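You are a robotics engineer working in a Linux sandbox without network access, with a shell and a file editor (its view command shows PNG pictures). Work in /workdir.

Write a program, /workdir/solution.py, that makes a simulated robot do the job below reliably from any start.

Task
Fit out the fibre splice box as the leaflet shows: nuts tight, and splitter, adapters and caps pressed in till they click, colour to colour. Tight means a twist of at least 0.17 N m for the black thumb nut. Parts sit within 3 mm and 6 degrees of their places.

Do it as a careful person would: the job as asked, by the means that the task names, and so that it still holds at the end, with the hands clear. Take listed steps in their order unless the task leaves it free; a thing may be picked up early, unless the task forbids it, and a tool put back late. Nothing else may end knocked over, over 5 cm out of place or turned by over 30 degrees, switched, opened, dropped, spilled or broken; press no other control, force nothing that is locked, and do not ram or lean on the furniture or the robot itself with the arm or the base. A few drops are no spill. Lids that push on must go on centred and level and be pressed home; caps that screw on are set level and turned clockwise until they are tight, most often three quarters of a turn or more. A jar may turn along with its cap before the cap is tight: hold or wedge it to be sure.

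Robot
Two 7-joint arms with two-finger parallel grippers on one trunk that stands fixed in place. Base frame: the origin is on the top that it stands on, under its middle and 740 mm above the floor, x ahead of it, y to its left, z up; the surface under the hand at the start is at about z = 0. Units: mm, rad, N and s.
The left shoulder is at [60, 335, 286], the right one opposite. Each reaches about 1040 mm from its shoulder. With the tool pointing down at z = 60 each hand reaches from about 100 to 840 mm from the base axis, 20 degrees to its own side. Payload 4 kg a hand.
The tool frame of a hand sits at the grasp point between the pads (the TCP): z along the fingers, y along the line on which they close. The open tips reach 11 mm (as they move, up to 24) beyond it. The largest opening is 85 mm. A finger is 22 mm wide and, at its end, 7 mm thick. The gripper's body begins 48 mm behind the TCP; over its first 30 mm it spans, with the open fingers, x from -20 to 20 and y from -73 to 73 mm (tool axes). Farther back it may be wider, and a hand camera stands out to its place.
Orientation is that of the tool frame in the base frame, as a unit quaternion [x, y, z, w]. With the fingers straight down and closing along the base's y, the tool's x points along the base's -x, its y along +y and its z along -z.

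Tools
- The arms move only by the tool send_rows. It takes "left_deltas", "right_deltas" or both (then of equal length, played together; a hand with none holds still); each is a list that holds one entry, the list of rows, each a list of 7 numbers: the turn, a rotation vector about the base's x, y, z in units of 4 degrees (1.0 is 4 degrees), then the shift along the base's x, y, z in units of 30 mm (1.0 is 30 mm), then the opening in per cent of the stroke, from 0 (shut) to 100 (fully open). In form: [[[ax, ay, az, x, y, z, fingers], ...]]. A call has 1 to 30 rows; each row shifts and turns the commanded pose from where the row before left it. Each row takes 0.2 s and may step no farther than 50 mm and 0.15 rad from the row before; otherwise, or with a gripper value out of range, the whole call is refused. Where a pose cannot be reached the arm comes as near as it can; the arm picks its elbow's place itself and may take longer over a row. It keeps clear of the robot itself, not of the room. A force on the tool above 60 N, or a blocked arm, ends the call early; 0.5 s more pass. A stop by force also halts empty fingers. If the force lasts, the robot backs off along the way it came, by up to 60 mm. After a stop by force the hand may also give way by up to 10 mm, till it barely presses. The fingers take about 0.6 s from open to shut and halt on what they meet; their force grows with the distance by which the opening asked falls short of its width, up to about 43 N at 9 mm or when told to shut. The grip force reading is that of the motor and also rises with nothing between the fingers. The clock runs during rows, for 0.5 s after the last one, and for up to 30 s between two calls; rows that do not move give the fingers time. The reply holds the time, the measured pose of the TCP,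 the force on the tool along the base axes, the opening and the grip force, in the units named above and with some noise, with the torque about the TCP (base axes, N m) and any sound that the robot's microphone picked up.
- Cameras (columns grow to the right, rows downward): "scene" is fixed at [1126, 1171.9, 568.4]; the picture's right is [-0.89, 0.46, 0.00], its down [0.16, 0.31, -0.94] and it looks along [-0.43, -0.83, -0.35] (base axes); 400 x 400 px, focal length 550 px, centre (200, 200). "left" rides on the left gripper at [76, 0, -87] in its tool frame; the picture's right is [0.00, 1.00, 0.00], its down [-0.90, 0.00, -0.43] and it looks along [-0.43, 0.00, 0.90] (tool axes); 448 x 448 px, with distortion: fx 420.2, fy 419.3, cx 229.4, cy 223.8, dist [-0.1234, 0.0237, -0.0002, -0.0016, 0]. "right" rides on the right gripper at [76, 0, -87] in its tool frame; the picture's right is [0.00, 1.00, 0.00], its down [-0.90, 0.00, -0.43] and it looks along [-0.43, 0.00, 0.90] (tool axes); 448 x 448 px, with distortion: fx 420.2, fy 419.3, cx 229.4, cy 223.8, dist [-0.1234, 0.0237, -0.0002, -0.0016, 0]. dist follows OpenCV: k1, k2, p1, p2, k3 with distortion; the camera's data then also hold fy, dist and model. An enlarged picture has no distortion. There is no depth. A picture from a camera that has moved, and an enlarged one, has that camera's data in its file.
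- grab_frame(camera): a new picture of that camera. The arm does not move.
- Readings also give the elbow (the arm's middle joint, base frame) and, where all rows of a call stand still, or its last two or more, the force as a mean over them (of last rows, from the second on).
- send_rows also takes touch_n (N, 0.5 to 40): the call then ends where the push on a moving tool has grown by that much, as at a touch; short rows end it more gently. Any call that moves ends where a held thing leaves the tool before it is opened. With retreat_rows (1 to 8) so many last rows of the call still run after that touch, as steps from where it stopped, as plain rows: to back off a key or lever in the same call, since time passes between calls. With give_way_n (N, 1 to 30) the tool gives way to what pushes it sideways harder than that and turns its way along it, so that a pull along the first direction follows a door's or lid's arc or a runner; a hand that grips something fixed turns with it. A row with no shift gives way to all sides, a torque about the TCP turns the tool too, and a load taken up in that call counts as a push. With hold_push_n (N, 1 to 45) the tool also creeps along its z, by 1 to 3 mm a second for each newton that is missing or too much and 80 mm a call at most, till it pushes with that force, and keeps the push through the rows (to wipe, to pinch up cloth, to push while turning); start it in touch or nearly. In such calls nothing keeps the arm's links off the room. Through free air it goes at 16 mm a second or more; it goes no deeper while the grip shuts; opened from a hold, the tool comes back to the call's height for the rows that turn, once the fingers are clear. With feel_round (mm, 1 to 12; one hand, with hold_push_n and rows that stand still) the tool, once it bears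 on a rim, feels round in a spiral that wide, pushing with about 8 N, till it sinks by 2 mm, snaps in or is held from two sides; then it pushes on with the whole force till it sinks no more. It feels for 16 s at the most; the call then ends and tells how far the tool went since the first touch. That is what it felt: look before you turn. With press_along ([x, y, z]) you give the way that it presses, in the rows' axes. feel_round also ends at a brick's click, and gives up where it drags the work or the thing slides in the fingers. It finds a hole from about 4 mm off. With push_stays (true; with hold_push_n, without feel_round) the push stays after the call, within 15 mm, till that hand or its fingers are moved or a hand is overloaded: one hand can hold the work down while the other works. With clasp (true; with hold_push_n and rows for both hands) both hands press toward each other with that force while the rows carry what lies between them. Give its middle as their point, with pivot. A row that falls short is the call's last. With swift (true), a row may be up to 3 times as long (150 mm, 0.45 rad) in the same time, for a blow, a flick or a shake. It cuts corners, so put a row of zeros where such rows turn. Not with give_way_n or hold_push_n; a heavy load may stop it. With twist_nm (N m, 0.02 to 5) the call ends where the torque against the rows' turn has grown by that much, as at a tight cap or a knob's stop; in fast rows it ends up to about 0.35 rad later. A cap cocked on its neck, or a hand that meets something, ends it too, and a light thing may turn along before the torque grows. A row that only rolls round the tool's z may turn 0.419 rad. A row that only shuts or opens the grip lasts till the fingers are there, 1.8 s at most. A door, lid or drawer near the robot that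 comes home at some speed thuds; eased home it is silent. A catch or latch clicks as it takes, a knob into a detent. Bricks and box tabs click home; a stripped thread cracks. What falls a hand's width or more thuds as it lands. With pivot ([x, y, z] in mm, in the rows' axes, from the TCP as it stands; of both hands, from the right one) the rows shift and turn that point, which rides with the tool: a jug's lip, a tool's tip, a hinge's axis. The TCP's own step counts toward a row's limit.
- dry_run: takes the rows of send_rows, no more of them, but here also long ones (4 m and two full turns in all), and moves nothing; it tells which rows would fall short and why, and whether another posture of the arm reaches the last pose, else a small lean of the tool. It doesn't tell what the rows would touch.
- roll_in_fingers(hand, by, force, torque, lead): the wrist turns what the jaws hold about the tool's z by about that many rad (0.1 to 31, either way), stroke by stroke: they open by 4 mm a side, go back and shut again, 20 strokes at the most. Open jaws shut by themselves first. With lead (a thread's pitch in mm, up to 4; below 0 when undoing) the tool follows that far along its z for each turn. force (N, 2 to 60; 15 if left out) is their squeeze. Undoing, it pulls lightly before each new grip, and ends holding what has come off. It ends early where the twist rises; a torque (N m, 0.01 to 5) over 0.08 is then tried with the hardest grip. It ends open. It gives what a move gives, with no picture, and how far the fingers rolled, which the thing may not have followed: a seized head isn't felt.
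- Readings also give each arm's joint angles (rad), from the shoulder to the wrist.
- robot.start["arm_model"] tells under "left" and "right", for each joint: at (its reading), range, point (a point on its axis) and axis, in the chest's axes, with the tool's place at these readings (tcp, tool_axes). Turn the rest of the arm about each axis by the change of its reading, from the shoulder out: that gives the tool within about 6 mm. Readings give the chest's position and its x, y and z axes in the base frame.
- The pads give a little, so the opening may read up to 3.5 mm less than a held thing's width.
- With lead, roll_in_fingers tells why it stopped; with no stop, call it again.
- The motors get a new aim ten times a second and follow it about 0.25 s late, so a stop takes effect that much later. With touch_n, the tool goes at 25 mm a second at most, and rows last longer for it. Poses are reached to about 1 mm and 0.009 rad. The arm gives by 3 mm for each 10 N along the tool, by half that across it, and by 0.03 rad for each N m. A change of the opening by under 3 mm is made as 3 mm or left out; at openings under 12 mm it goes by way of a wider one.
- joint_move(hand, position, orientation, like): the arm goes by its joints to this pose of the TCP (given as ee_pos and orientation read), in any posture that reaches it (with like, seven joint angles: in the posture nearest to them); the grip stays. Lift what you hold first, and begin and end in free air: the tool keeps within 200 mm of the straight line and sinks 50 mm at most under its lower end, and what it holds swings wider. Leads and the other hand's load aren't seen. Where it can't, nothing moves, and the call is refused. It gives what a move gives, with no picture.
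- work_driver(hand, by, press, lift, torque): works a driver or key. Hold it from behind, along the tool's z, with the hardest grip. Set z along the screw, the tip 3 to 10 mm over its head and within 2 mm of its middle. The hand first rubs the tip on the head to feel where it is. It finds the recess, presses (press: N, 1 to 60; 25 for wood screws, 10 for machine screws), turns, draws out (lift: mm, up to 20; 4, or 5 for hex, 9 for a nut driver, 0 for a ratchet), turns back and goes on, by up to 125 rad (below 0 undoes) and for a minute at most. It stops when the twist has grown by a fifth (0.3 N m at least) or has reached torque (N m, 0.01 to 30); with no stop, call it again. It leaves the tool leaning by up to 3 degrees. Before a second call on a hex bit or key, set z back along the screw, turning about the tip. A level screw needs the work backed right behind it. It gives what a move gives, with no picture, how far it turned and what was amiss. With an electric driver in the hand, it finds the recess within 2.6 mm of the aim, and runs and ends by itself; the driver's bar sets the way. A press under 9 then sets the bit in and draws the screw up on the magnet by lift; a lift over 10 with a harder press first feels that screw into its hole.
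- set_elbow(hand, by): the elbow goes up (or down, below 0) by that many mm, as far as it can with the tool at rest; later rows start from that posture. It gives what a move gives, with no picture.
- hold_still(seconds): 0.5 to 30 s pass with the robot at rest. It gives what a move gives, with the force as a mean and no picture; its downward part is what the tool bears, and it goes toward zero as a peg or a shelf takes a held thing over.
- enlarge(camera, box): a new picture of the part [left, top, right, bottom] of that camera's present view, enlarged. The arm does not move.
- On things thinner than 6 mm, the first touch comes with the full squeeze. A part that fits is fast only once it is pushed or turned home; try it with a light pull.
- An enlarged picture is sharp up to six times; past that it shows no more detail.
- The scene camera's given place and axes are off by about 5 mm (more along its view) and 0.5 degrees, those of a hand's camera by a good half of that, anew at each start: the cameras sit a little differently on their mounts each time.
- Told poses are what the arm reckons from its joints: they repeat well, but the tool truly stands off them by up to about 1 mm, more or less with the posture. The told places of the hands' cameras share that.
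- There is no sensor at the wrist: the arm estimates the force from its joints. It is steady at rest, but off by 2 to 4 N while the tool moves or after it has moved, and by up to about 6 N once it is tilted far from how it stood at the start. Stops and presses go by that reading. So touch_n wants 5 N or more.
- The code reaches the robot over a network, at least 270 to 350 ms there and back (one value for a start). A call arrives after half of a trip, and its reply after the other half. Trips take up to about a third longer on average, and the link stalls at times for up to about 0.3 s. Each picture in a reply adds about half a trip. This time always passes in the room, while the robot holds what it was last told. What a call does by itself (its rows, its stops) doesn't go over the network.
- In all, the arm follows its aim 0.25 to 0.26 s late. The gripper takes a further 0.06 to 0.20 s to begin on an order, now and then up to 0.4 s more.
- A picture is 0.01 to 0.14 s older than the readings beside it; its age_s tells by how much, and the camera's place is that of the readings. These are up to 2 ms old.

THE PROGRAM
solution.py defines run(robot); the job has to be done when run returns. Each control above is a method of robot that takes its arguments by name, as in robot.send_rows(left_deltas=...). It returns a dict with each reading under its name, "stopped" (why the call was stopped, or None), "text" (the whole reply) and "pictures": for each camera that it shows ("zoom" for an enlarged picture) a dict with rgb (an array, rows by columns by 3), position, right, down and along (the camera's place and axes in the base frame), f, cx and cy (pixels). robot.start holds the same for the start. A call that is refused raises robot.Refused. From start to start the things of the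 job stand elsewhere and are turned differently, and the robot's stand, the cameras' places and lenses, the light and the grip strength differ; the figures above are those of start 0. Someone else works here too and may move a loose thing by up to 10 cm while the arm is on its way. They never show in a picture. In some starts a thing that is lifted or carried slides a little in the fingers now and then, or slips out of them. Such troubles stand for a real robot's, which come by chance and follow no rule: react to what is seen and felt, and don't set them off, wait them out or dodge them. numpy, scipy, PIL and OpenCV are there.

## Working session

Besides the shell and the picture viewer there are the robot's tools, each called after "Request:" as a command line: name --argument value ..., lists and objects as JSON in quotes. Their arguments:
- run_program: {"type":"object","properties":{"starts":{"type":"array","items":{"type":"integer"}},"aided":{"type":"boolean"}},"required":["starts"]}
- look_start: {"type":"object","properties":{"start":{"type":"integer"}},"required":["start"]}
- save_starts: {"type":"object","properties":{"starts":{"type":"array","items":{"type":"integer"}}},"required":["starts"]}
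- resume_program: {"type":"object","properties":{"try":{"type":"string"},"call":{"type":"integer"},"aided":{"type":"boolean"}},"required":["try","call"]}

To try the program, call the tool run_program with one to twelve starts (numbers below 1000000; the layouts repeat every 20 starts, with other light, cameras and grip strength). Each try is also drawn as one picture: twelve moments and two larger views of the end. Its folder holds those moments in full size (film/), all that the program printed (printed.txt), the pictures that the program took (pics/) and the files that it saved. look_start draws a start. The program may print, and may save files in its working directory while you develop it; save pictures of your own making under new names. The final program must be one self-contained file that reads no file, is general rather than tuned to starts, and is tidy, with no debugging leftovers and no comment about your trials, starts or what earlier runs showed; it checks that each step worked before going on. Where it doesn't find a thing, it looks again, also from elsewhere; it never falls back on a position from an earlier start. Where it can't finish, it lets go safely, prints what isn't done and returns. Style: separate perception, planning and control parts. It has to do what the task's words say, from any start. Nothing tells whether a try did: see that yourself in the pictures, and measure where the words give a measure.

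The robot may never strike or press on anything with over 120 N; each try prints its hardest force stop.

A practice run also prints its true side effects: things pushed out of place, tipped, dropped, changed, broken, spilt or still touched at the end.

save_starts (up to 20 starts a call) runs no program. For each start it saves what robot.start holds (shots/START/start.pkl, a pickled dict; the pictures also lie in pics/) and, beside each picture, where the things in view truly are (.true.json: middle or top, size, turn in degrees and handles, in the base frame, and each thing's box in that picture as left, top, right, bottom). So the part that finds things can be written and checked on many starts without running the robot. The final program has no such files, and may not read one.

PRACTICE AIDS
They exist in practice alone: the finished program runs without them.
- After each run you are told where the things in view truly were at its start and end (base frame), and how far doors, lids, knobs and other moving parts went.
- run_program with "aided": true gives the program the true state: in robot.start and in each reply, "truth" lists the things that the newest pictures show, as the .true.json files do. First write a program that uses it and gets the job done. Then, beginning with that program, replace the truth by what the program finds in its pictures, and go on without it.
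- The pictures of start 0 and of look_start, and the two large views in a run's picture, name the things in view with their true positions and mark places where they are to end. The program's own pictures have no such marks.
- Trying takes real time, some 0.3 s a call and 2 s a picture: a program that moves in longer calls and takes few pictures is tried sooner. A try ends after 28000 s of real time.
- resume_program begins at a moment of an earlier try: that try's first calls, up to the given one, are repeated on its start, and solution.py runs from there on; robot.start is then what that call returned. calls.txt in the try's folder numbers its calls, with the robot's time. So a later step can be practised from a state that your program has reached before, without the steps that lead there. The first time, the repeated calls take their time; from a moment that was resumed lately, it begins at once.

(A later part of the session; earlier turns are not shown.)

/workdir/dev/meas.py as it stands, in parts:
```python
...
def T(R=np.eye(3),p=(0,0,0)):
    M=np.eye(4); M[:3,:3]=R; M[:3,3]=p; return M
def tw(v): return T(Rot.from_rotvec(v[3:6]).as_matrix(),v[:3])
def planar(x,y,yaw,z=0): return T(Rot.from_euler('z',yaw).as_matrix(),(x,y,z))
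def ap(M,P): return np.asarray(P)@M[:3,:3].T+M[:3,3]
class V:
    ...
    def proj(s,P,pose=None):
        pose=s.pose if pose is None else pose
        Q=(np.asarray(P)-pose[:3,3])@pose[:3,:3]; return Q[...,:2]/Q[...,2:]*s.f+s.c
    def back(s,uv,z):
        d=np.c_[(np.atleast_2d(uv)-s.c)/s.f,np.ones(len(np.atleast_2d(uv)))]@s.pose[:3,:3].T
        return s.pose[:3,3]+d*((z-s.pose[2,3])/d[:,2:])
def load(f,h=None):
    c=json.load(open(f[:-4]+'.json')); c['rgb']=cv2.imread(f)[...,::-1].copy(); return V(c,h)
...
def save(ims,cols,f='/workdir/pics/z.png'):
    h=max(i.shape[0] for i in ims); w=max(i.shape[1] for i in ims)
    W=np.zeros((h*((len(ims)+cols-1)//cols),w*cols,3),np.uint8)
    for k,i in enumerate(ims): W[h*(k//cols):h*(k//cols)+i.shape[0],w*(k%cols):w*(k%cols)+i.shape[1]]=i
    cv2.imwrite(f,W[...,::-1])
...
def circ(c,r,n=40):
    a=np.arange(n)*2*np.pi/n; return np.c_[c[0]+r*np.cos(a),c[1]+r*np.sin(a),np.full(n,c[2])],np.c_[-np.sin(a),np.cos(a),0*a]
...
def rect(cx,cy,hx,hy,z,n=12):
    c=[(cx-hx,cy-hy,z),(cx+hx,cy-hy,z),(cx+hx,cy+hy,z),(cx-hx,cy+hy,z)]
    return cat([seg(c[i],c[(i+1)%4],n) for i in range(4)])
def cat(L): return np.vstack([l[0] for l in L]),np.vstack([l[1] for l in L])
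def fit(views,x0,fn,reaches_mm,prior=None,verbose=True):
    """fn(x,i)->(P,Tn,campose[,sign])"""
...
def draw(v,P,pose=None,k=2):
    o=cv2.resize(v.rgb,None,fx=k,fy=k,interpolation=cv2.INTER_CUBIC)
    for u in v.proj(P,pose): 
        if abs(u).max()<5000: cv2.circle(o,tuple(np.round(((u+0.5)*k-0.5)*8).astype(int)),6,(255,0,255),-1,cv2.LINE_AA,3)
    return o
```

View /workdir/pics/z.png

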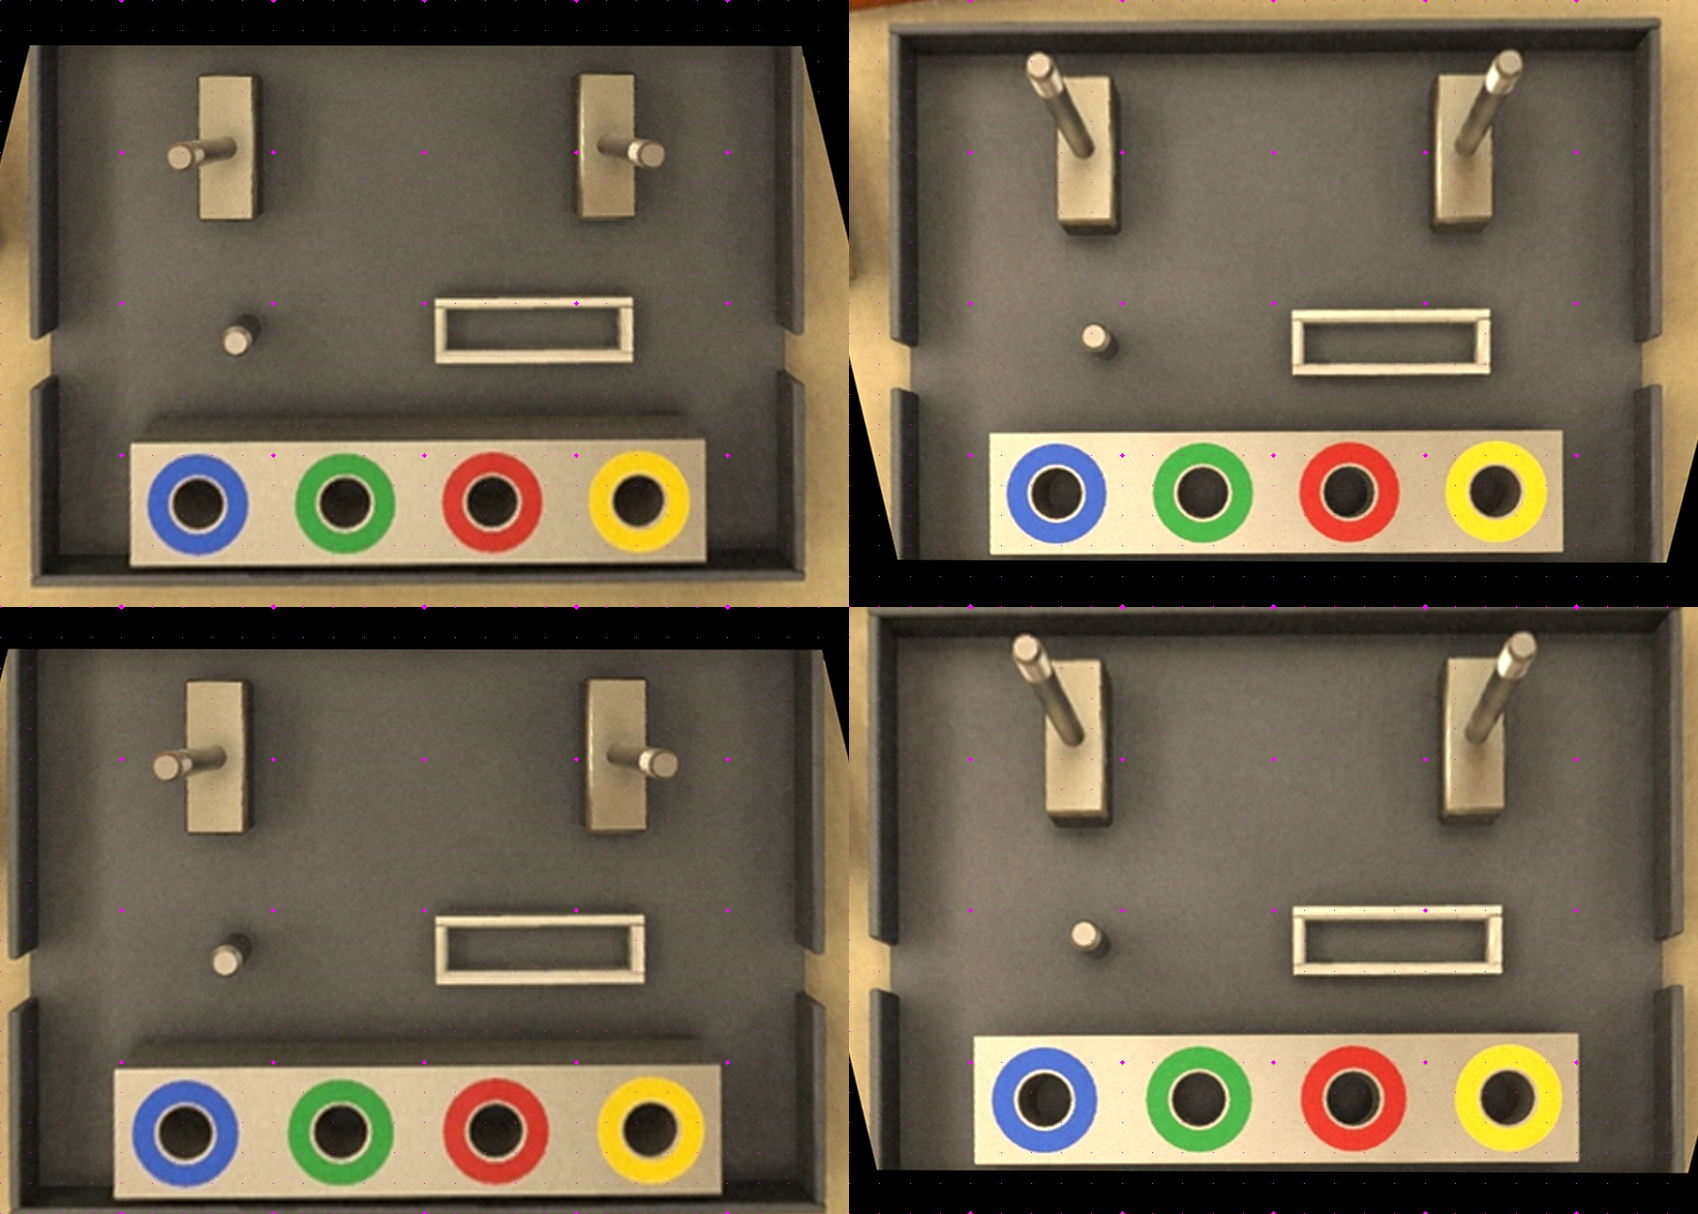

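```bash
cd /workdir/dev; cat > m1.py <<'E'
from meas import *
D=pickle.load(open('../runs/006_start0/views.pkl','rb'))
Vs=[V(c,h) for h,s,c in D]
# stage 1: ring centres
def chans(I):
    s=I.sum(2)+30; R,G,B=I[...,0],I[...,1],I[...,2]
    return [(B-R)/s>0.1,(G-R)/s>0.12,(R-G)/s>0.4,((G-B)/s>0.25)&(R-G<0.25*R)]
B0=planar(490,-20,np.pi/2); obs=[]
for i,v in enumerate(Vs):
    for k,m in enumerate(chans(v.img)):
        g=v.proj(ap(B0,[-72+48*k,-64,24]))
        cs,_=cv2.findContours(m.astype(np.uint8),cv2.RETR_EXTERNAL,cv2.CHAIN_APPROX_NONE)
        for c in cs:
            c=c[:,0]
            if len(c)<60 or c.min()<2 or c.max()>445: continue
            W=v.back(c,24)[:,:2]; (x,y),(a,b),_=cv2.fitEllipse(W.astype(np.float32))
            if abs(a-33)<2 and abs(b-33)<2: obs.append((i,k,v.proj([x,y,24])))
print(len(obs))
def cam(x,i): 
    v=Vs[i]; return v.told@tw(x[0:6] if v.h=='left' else x[6:12])
def res(x):
    B=planar(490+x[12],-20+x[13],np.pi/2+x[14])
    return np.concatenate([(Vs[i].proj(ap(B,[(k-1.5)*x[15],-64,x[16]]),cam(x,i))-u)*250/Vs[i].f for i,k,u in obs]+[x[0:3]/30,x[6:9]/30])
x=np.zeros(17); x[15]=48; x[16]=24
r=least_squares(res,x); print(r.x,np.std(r.fun))
x1=r.x
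names='pitch pz ro ri ry px0 px1 py0 py1 cx cy chx chy cix ciy cz sx sy sz sr gx gy gz gr bz bhx bhy wx wy wz ox oy ny0 ny1'.split()
g0=[x1[15],x1[16],16.3,9.2,-64,-94,94,-84,-44,38,-10,33,11,29,7,11,62,50,69,3.2,-60,-10,20,3.2,20,9,24,126,91,20,130,95,-28,-12]
def feats(g,which):
    d=dict(zip(names,g)); L=[]
    if 'r' in which:
        L+=[circ([(k-1.5)*d['pitch'],d['ry'],d['pz']],d['ro']) for k in range(4)]
        L+=[rect((d['px0']+d['px1'])/2,(d['py0']+d['py1'])/2,(d['px1']-d['px0'])/2,(d['py1']-d['py0'])/2,d['pz'])]
    if 'c' in which: L+=[rect(d['cx'],d['cy'],d['chx'],d['chy'],d['cz']),rect(d['cx'],d['cy'],d['cix'],d['ciy'],d['cz'])]
    if 's' in which: L+=[circ([s*d['sx'],d['sy'],d['sz']],d['sr'],16) for s in(-1,1)]+[circ([d['gx'],d['gy'],d['gz']],d['gr'],16)]
    if 'b' in which: L+=[rect(s*d['sx'],d['sy'],d['bhx'],d['bhy'],d['bz'],6) for s in(-1,1)]
    if 'w' in which: L+=[rect(0,0,d['wx'],d['wy'],d['wz'],20),rect(0,0,d['ox'],d['oy'],d['wz'],20)]
    return cat(L)
def fn(x,i):
    g=np.array(g0,float); g[[0,1,2,5,6,7,8]]=x[15:]
    B=planar(490+x[12],-20+x[13],np.pi/2+x[14]); P,Tn=feats(g,'r')
    return ap(B,P),Tn@B[:3,:3].T,cam(x,i)
x,obs=fit(Vs,np.r_[x1[:15],np.array(g0)[[0,1,2,5,6,7,8]]],fn,[2,1,0.6],prior=lambda x:np.r_[x[0:3],x[6:9]]/10)
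print(x); print(np.degrees(x[[3,4,5,9,10,11,14]]))
pickle.dump(x,open('cal0.pkl','wb'))
B=planar(490+x[12],-20+x[13],np.pi/2+x[14])
for i,v in enumerate(Vs): v.pose=cam(x,i)
g=np.array(g0,float); g[[0,1,2,5,6,7,8]]=x[15:]
save([draw(Vs[k],ap(B,feats(g,'rcsbw')[0])) for k in (0,10,30,20)],2)
E
time python3 m1.py
```

```text
75
[  20.537  -53.245 -149.175   -0.174   -0.049    0.102   63.157 -121.023 -124.65    -0.353   -0.145    0.068   40.651  -35.145   -0.079   42.165   23.755] 20.87261728878284
med res [0.77 0.   0.   0.96 0.37 0.58 0.64 0.   0.47 0.   0.79 0.93 0.41 0.   0.   0.6  0.   0.78 0.   0.49 0.68 0.87 0.   0.64 0.   0.69 0.   0.57 0.   0.47 0.63 0.7  0.   0.7  0.   0.52 0.41 0.   0.46
 0.64 0.81 0.   0.44 0.   0.31 0.5  0.7  0.64 0.   0.  ]
[  24.394  -50.053 -144.353   -0.171   -0.061    0.109   69.731 -115.097 -117.451   -0.349   -0.167    0.076   38.004  -34.639   -0.09    40.904   27.152   15.888  -92.492   91.011  -83.896  -44.739]
[ -9.781  -3.501   6.26  -19.994  -9.544   4.359  -5.152]
real	0m10.980s
user	0m14.369s
sys	0m0.270s
```

View /workdir/pics/z.png

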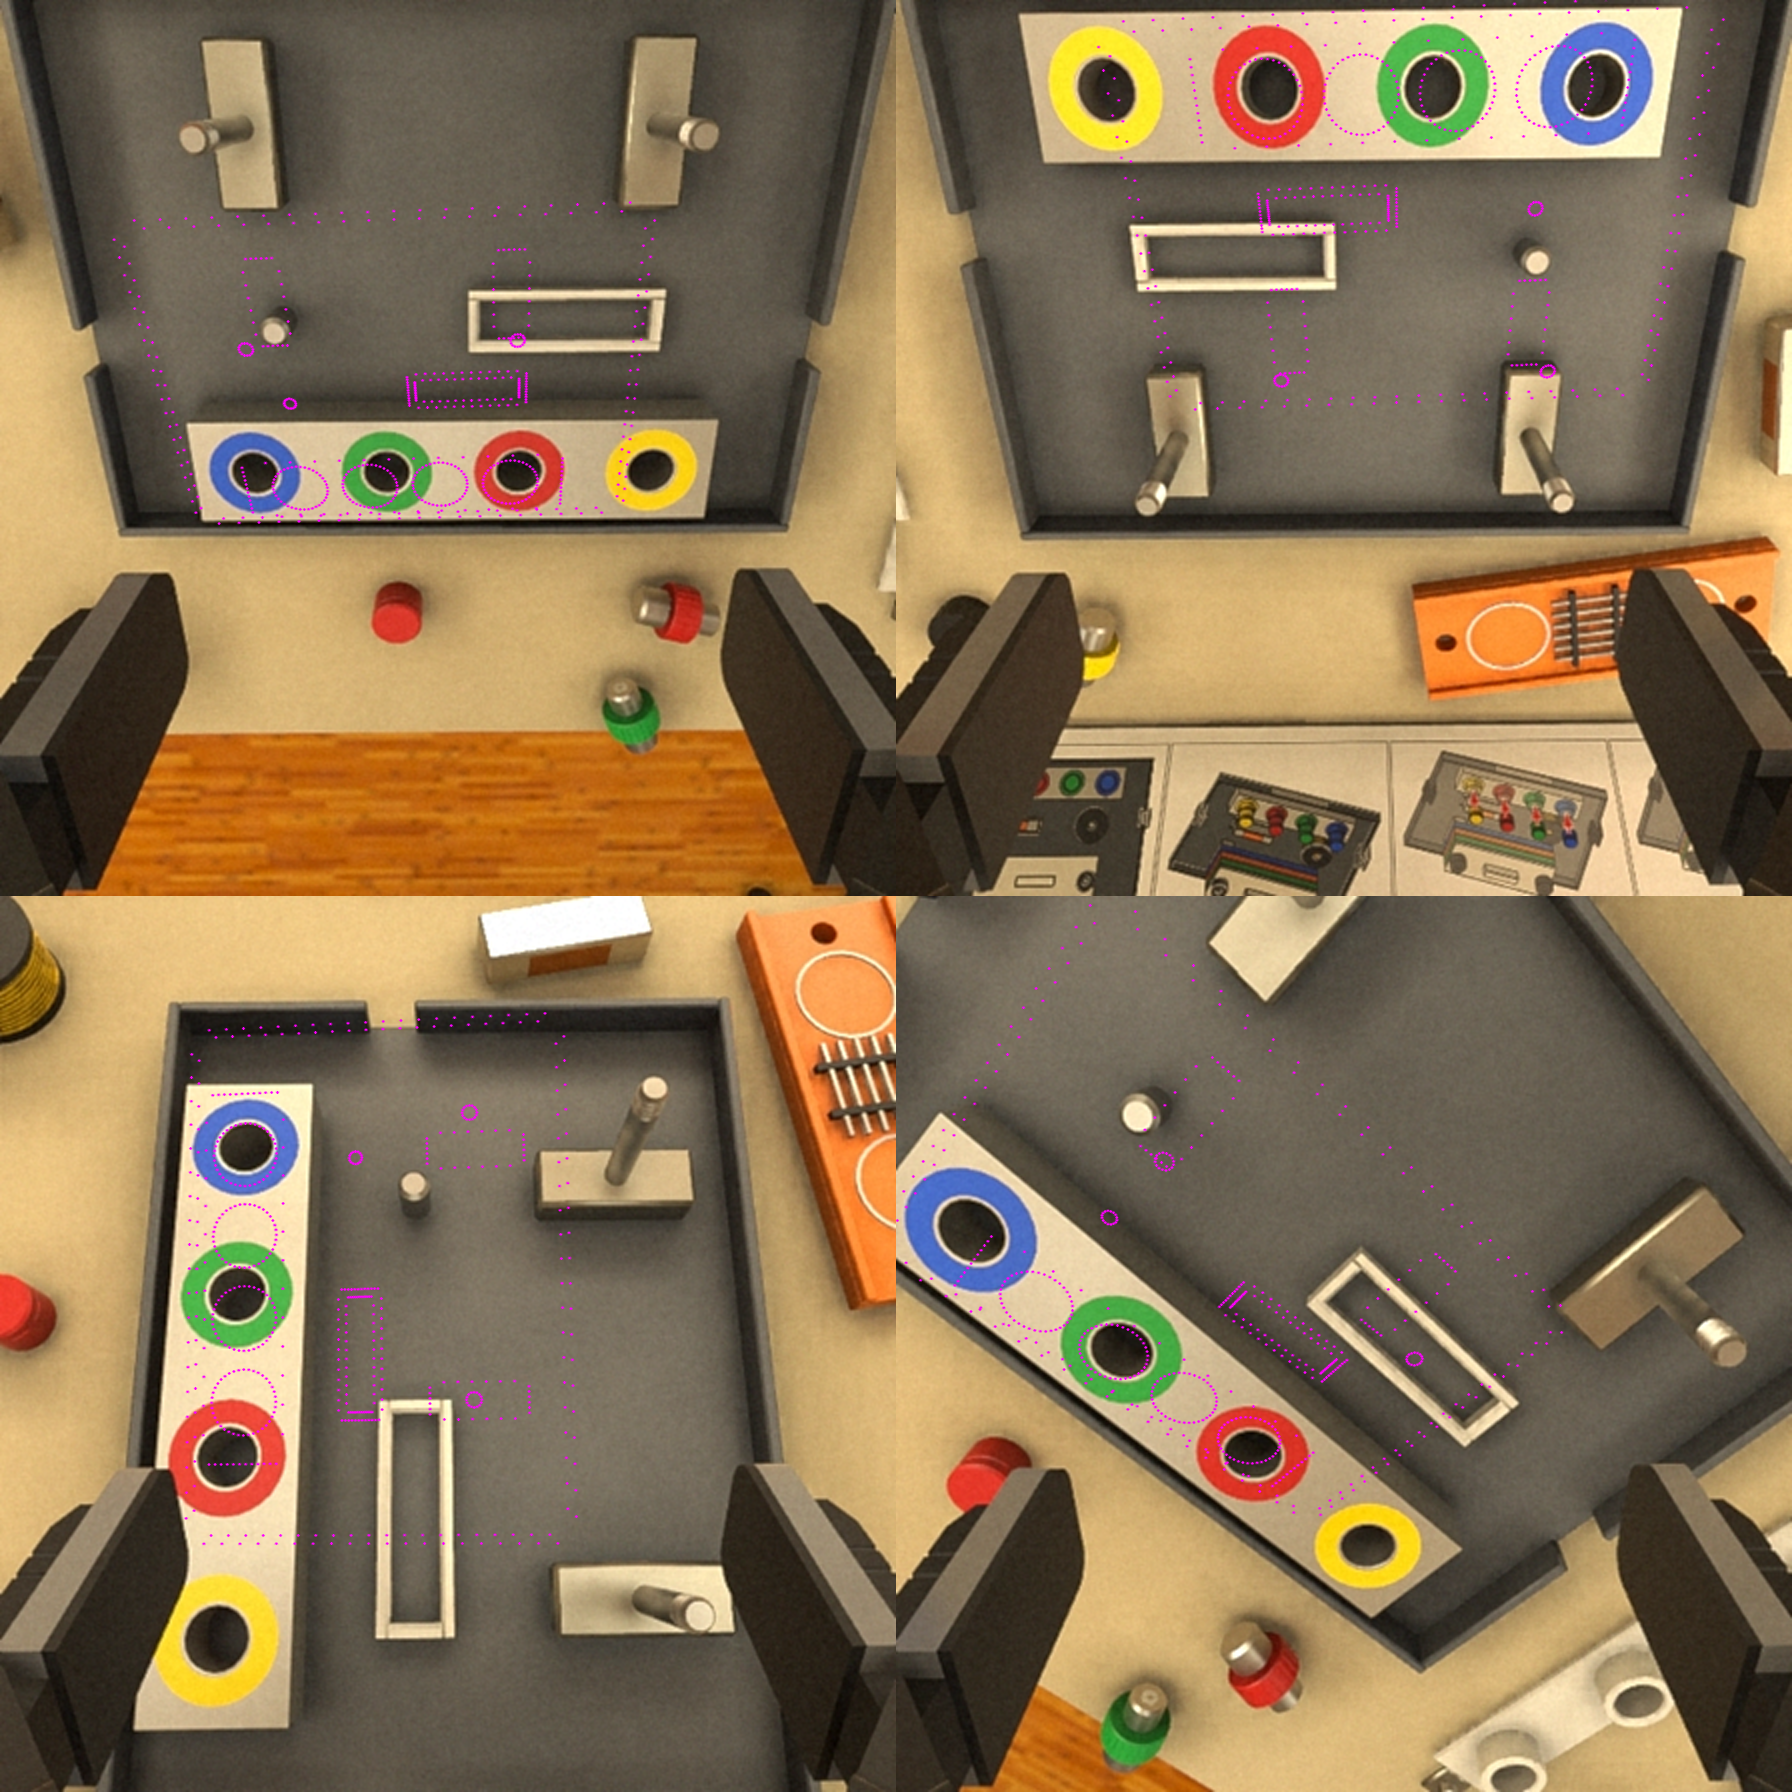

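```bash
cd /workdir/dev; sed -i 's/if abs(a-33)<2 and abs(b-33)<2:/if abs(a-33)<2 and abs(b-33)<2 and np.hypot(*(ap(B0,[-72+48*k,-64,24])[:2]-[x,y]))<10:/; s/for k in (0,10,30,20)\],2)/for k in (10,30)],2)/' m1.py; time python3 m1.py
```

```text
60
[ 0.728 -0.084 -2.589 -0.001  0.002  0.002  0.426  2.51  -3.161  0.007 -0.005  0.007 -0.474 -0.414  0.003 48.022 26.241] 0.2784740782845026
med res [0.75 1.36 1.19 1.08 1.18 0.16 0.28 0.   0.21 0.   0.35 0.96 0.39 0.   0.   0.32 0.   0.6  0.   0.88 0.16 0.33 0.   0.26 0.62 0.28 2.23 0.72 0.   0.52 0.14 0.17 0.   0.15 0.   0.47 0.48 0.73 0.48
 1.06 0.32 0.   0.59 0.   0.38 0.52 1.38 0.8  0.   0.  ]
[  0.416  -0.186  -1.334  -0.001   0.003   0.     -0.897   0.444  -2.323  -0.     -0.001   0.009  -0.909  -0.378   0.004  47.822  26.359  16.347 -93.184  93.354 -83.747 -44.076]
[-0.065  0.168  0.025 -0.012 -0.039  0.493  0.217]
real	0m10.902s
user	0m14.314s
sys	0m0.261s
```

View /workdir/pics/z.png

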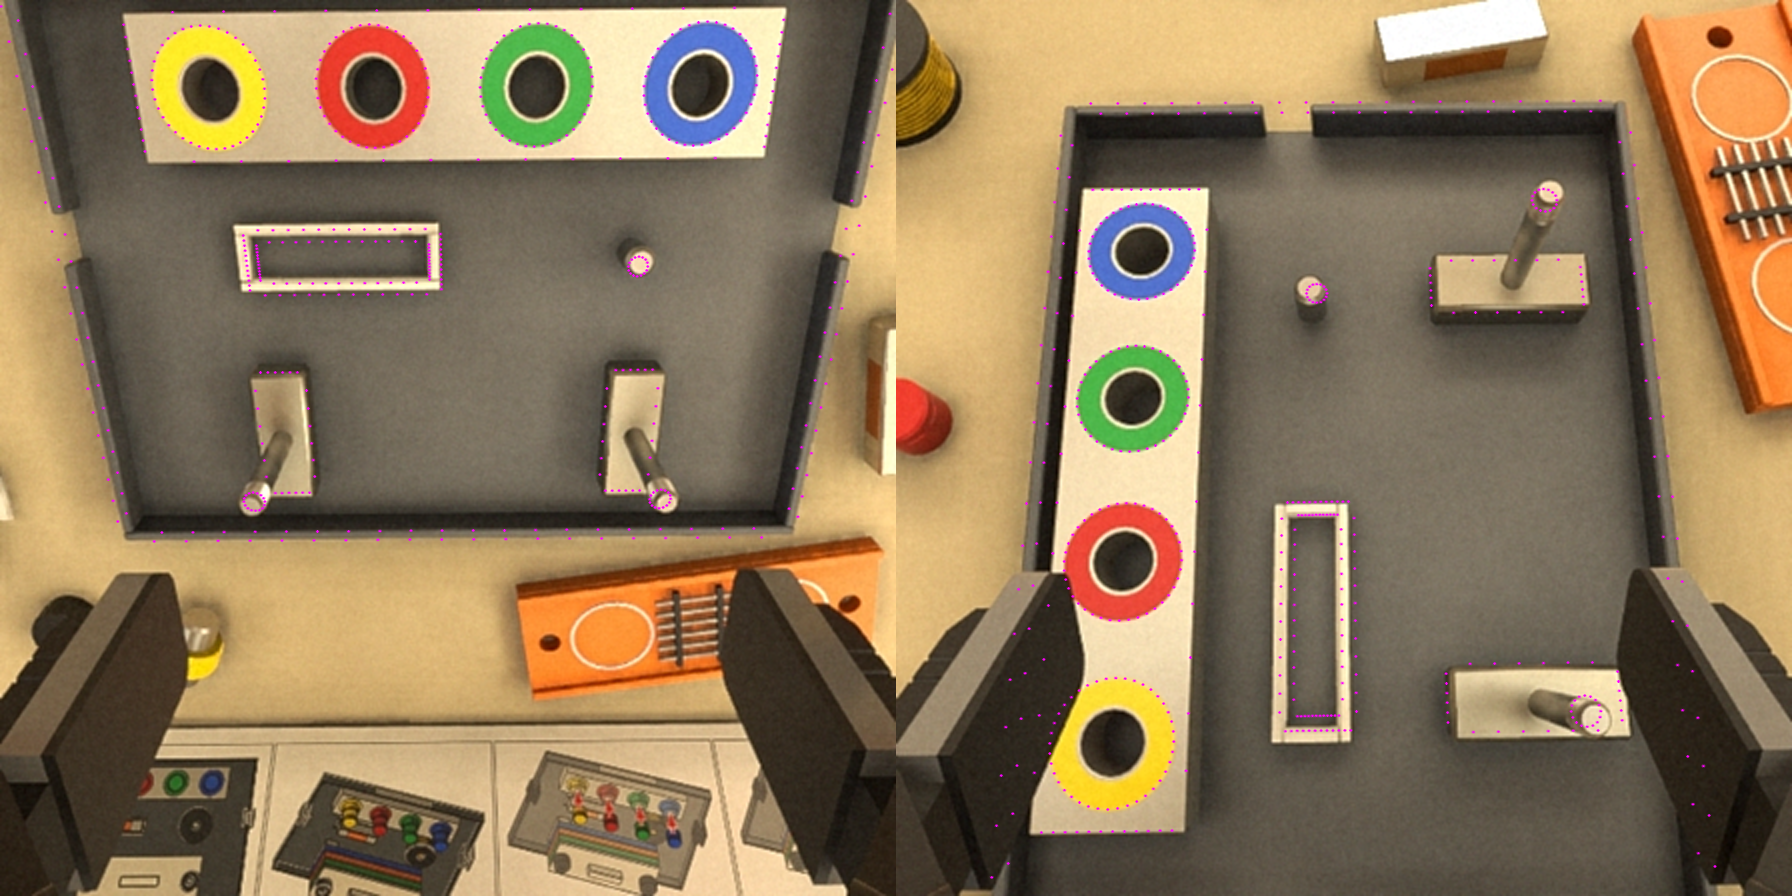

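```bash
cd /workdir/dev; cat > m2.py <<'E'
from meas import *
import functools
D=pickle.load(open('../runs/006_start0/views.pkl','rb'))
Vs=[V(c,h) for h,s,c in D]
x1=pickle.load(open('cal0.pkl','rb'))
names='pitch pz ro ri ry px0 px1 py0 py1 cx cy chx chy cix ciy cz sx sy sz sr gx gy gz gr bz bhx bhy ox oy wz hr sx0'.split()
g0=[48,26,16.5,9.3,-64,-94,94,-84,-44,38,-12,34,11,29.5,7.3,13,62,50,69,3.2,-60,-12,20,3.2,20,9,24,128.5,93.5,20,8.3,0]
@functools.lru_cache(8)
def feats(g):
    d=dict(zip(names,g)); L=[];S=[]
    def add(f,s): L.append(f); S.append(np.full(len(f[0]),s))
    for k in range(4):
        add(circ([(k-1.5)*d['pitch'],d['ry'],d['pz']],d['ro']),0)
        add(circ([(k-1.5)*d['pitch'],d['ry'],d['pz']],d['hr'],20),-1)
    add(rect((d['px0']+d['px1'])/2,(d['py0']+d['py1'])/2,(d['px1']-d['px0'])/2,(d['py1']-d['py0'])/2,d['pz']),1)
    add(rect(d['cx'],d['cy'],d['chx'],d['chy'],d['cz'],8),1); add(rect(d['cx'],d['cy'],d['cix'],d['ciy'],d['cz'],8),-1)
    for s in(-1,1): add(circ([s*d['sx']+d['sx0'],d['sy'],d['sz']],d['sr'],16),1); add(rect(s*d['sx'],d['sy'],d['bhx'],d['bhy'],d['bz'],6),1)
    add(circ([d['gx'],d['gy'],d['gz']],d['gr'],16),1)
    add(rect(0,0,d['ox'],d['oy'],d['wz'],20),-1)
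    return cat(L)+(np.concatenate(S),)
ng=len(g0)
def cam(x,i): 
    v=Vs[i]; j=15+ng+6*(i//5); return v.told@tw(x[0:6] if v.h=='left' else x[6:12])@T(p=(0,0,110))@tw(x[j:j+6])@T(p=(0,0,-110))
def fn(x,i):
    B=planar(490+x[12],-20+x[13],np.pi/2+x[14]); P,Tn,S=feats(tuple(x[15:15+ng]))
    return P,Tn,np.linalg.inv(B)@cam(x,i),S
def prior(x):
    e=x[15+ng:].reshape(-1,6); return np.r_[x[0:3]/3,x[6:9]/3,e[:,:3].ravel()/0.4,e[:,3:].ravel()/0.001,(x[15+4]+64)*100]
x,obs=fit(Vs,np.r_[x1[:15],g0,np.zeros(60)],fn,[2,1.2,0.6,0.4],prior=prior)
print(x[:15]); print(np.degrees(x[[3,4,5,9,10,11,14]]))
print({n:round(float(v),2) for n,v in zip(names,x[15:])})
e=x[15+ng:].reshape(-1,6); print(np.c_[e[:,:3],np.degrees(e[:,3:])])
pickle.dump((x,[cam(x,i) for i in range(len(Vs))]),open('cal1.pkl','wb'))
save([draw(Vs[k],fn(x,k)[0],fn(x,k)[2]) for k in (21,32)],2)
E
time python3 m2.py
```

```text
med res [0.15 0.08 0.17 0.1  0.16 0.13 0.12 0.12 0.18 0.17 0.14 0.2  0.1  0.11 0.12 0.13 0.1  0.11 0.12 0.1  0.13 0.19 0.23 0.19 0.33 0.1  0.17 0.17 0.08 0.14 0.11 0.11 0.12 0.1  0.22 0.14 0.09 0.14 0.1
 0.17 0.13 0.1  0.13 0.08 0.15 0.12 0.17 0.1  0.16 0.12]
[ 0.511  0.297 -1.531  0.     0.001  0.009 -0.339  0.474 -3.704 -0.002 -0.003  0.006 -0.547 -0.401 -0.003]
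[ 0.019  0.073  0.514 -0.127 -0.192  0.346 -0.169]
{'pitch': 48.02, 'pz': 25.86, 'ro': 16.42, 'ri': -31004.81, 'ry': -64.0, 'px0': -93.85, 'px1': 93.81, 'py0': -83.83, 'py1': -44.02, 'cx': 40.01, 'cy': -11.96, 'chx': 34.15, 'chy': 11.11, 'cix': 30.28, 'ciy': 7.27, 'cz': 10.97, 'sx': 64.01, 'sy': 52.04, 'sz': 68.9, 'sr': 3.03, 'gx': -59.98, 'gy': -11.99, 'gz': 23.89, 'gr': 3.54, 'bz': 19.73, 'bhx': 8.64, 'bhy': 23.62, 'ox': 130.09, 'oy': 95.13, 'wz': 18.83, 'hr': 8.43, 'sx0': 0.05}
[[ 0.521 -0.603  0.017 -0.012  0.01   0.011]
 [-0.018  0.095 -0.099 -0.002 -0.083 -0.039]
 [-0.283 -0.042 -0.684  0.079 -0.043 -0.014]
 [-0.342  0.168 -0.7    0.025  0.011  0.047]
 [ 0.015 -0.024  0.135  0.004 -0.023 -0.007]
 [ 0.016 -0.268 -0.843  0.105  0.001  0.017]
 [ 0.059  0.018  0.4   -0.01   0.001 -0.001]
 [-0.061 -1.101 -0.048  0.011 -0.073 -0.019]
 [ 0.03   0.065 -0.023 -0.009 -0.003  0.011]
 [ 0.928 -0.033  0.119 -0.001  0.034  0.001]]
real	0m19.492s
user	0m26.704s
sys	0m0.399s
```

View /workdir/pics/z.png

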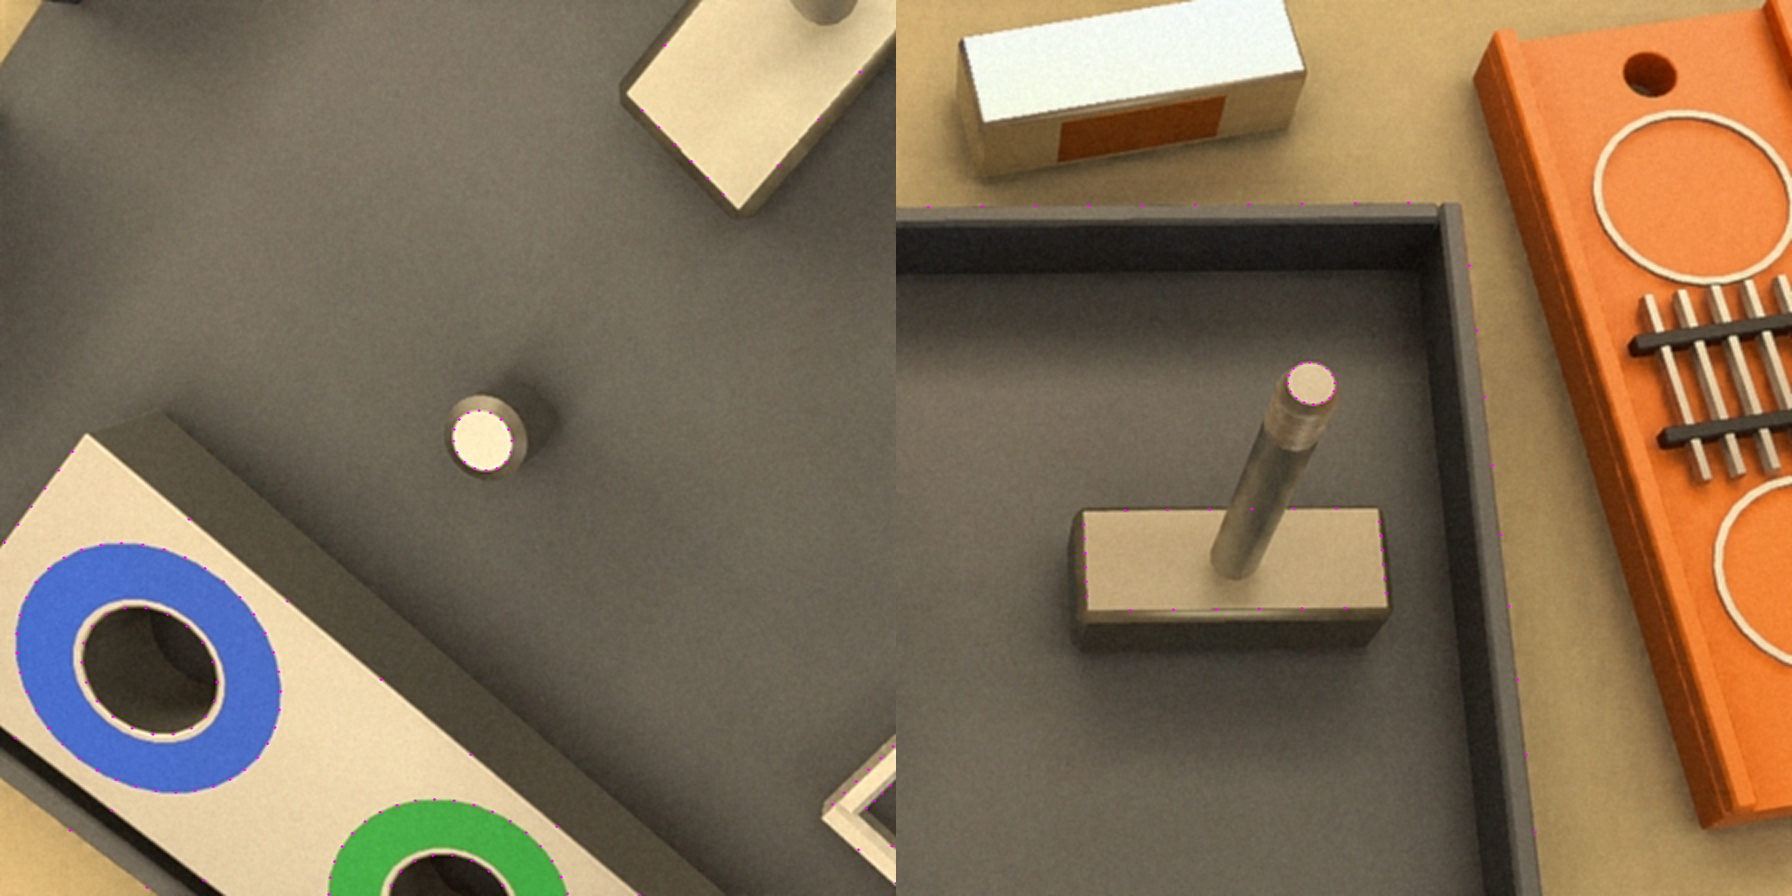

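```bash
cd /workdir/dev; cat > m3.py <<'E'
from meas import *
import sys
from scipy.spatial import ConvexHull
xc,_=pickle.load(open('cal1.pkl','rb'))
def L(n,h,run='005'):
    v=load(f'../runs/{run}_start0/pics/{n:03d}_zoom.png',h); v.pose=v.told@tw(xc[0:6] if h=='left' else xc[6:12]); return v
def cyl(r,z0,z1,c=0.5,n=48):
    return np.vstack([circ([0,0,z],rr,n)[0] for z,rr in ((z0,r-c),(z0+c,r),(z1-c,r),(z1,r-c))])
def blk(x0,x1,y0,y1,z0,z1,c=0.5):
    lo=np.array([x0,y0,z0]);hi=np.array([x1,y1,z1]); o=[]
    for s in np.ndindex(2,2,2):
        s=np.array(s); p=np.where(s,hi,lo)
        for k in range(3):
            d=(1-2*s)*c; d[k]=0; o.append(p+d)
    return np.array(o)
def sil(v,pieces):
    uv=[v.proj(p) for p in pieces]; hs=[cv2.convexHull(u.astype(np.float32),returnPoints=False,clockwise=False)[:,0] for u in uv]
    out=[];base=0
    for k,(u,h) in enumerate(zip(uv,hs)):
        for i,j in zip(h,np.roll(h,-1)):
            n=max(1,int(np.linalg.norm(u[i]-u[j])/6))
            for t in (np.arange(n)+.5)/n:
                q=u[i]*(1-t)+u[j]*t
                if all(cv2.pointPolygonTest(uv[m][hs[m]].astype(np.float32),(float(q[0]),float(q[1])),True)<-1 for m in range(len(uv)) if m!=k): out.append((base+i,base+j,t))
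        base+=len(u)
    return np.array(out)
def fitpart(name,vs,guess,d0,model,extra=None,rs=(3,2,1,0.5,0.3),fixed={}):
    keys=list(d0); x=np.r_[np.ravel([(g[0],g[1],np.radians(g[2])) for g in guess]),[d0[k] for k in keys]]; m=3*len(vs); x0=x.copy()
    def geo(x,i):
        d=dict(zip(keys,x[m:])); M=planar(*x[3*i:3*i+3]); return [ap(M,p) for p in model(d)],M,d
    for rm in rs:
        S=[sil(v,geo(x,i)[0]) for i,v in enumerate(vs)]
        def fn(x,i):
            p,M,d=geo(x,i); A=np.vstack(p); a,b,t=A[S[i][:,0].astype(int)],A[S[i][:,1].astype(int)],S[i][:,2:]
            P,Tn=a*(1-t)+b*t,(b-a)/np.linalg.norm(b-a,axis=1)[:,None]
            if extra: e=extra(d); P=np.vstack([P,ap(M,e[0])]); Tn=np.vstack([Tn,e[1]@M[:3,:3].T])
            return P,Tn,vs[i].pose
        if rm>=2:
            pr=lambda y:(y[m:]-x0[m:])*30
        else: pr=lambda y:(y-x0)*0.3
        x,obs=fit(vs,x,fn,[rm],prior=pr,verbose=rm==rs[-1])
    print(name,x[:m].reshape(-1,3)*[1,1,57.3],{k:round(float(a),2) for k,a in zip(keys,x[m:])})
    return [draw(v,fn(x,i)[0],k=1) for i,v in enumerate(vs)]
if __name__=='__main__':
  ims=[]
  LY=Rot.from_euler('y',-np.pi/2).as_matrix()
  def ad(d): return [p@LY.T+[0,0,11.9] for p in (cyl(d['r'],-6,d['c1'],d['c']),cyl(d['rb'],d['b'],-6,d['cb']),cyl(d['rt'],d['c1'],d['t'],d['ct']))]
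  ims+=fitpart('adapter',[L(9,'left'),L(27,'left'),L(30,'left'),L(34,'left')],[(336,95,-22),(622,415,14),(628,73,-105),(628,73,-105)],dict(r=12,c1=6,c=.8,rb=7.8,b=-18,cb=1,rt=7,t=16.5,ct=1),ad)
  ims+=fitpart('cap',[L(18,'left')],[(506,360,0)],dict(r=10.6,h=17),lambda d:[cyl(d['r'],0,d['h'],.7)])
  ims+=fitpart('nut',[L(14,'left'),L(19,'left')],[(346,153,0),(535,278,0)],dict(r=13,h=12,hr=5),lambda d:[cyl(d['r'],0,d['h'],.8)],lambda d:circ([0,0,d['h']],d['hr']))
  ims+=fitpart('drum',[L(52,'right')],[(653,-170,0)],dict(r=22,h=26,hr=5.5),lambda d:[cyl(d['r'],0,d['h'],.3)],lambda d:circ([0,0,d['h']],d['hr']))
  ims+=fitpart('grommet',[L(13,'left'),L(23,'left')],[(373,197,169),(431,420,7)],dict(o=7.5,i=3,w=12,h=26,cw=7.5,ch=24,c=1),lambda d:[blk(d['i'],d['o'],-d['w'],d['w'],0,d['h'],d['c']),blk(-d['o'],-d['i'],-d['w'],d['w'],0,d['h'],d['c']),blk(-4,4,-d['cw'],d['cw'],0,d['ch'],1)])
  ims+=fitpart('green',[L(55,'right'),L(59,'right')],[(626,-324,85)]*2,dict(l=75,w=28,h=12,t=4,rw=4,hx=64,hr=4.8,wx=38,wr=18),lambda d:[blk(-d['l'],d['l'],-d['w'],d['w'],0,d['t'],.1)]+[blk(-d['l'],d['l'],a,b,0,d['h'],.8) for a,b in ((d['w']-d['rw'],d['w']),(-d['w'],d['rw']-d['w']))],lambda d:cat([circ([s*d['hx'],0,d['t']],d['hr'],20) for s in(-1,1)]))
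  save(ims,4)
E
time python3 m3.py
```

```text
med res [0.18 0.12 0.17 0.24]
adapter [[ 334.959   94.957  -22.228]
 [ 622.066  413.555   13.98 ]
 [ 628.645   72.796 -105.3  ]
 [ 628.102   73.184 -105.294]] {'r': 12.28, 'c1': 6.08, 'c': 1.03, 'rb': 8.0, 'b': -17.97, 'cb': 1.53, 'rt': 7.03, 't': 15.87, 'ct': 0.06}
med res [0.16]
cap [[506.705 358.399  11.72 ]] {'r': 10.49, 'h': 16.85}
med res [0.16 0.3 ]
nut [[343.603 148.945 -25.901]
 [533.738 277.961 -11.849]] {'r': 12.05, 'h': 14.15, 'hr': 5.15}
med res [0.2]
drum [[ 653.094 -170.108    2.535]] {'r': 21.95, 'h': 26.34, 'hr': 5.39}
med res [0.05 0.06]
grommet [[372.85  196.611 168.666]
 [431.316 419.913   6.576]] {'o': 7.49, 'i': 2.51, 'w': 12.0, 'h': 25.98, 'cw': 7.39, 'ch': 25.78, 'c': 1.19}
med res [0.09 0.09]
green [[ 627.182 -324.192   85.282]
 [ 627.153 -323.527   85.337]] {'l': 75.07, 'w': 28.04, 'h': 12.06, 't': 7.6, 'rw': 4.11, 'hx': 64.2, 'hr': 4.87, 'wx': 38.0, 'wr': 18.0}
real	0m3.871s
user	0m4.785s
sys	0m0.098s
```

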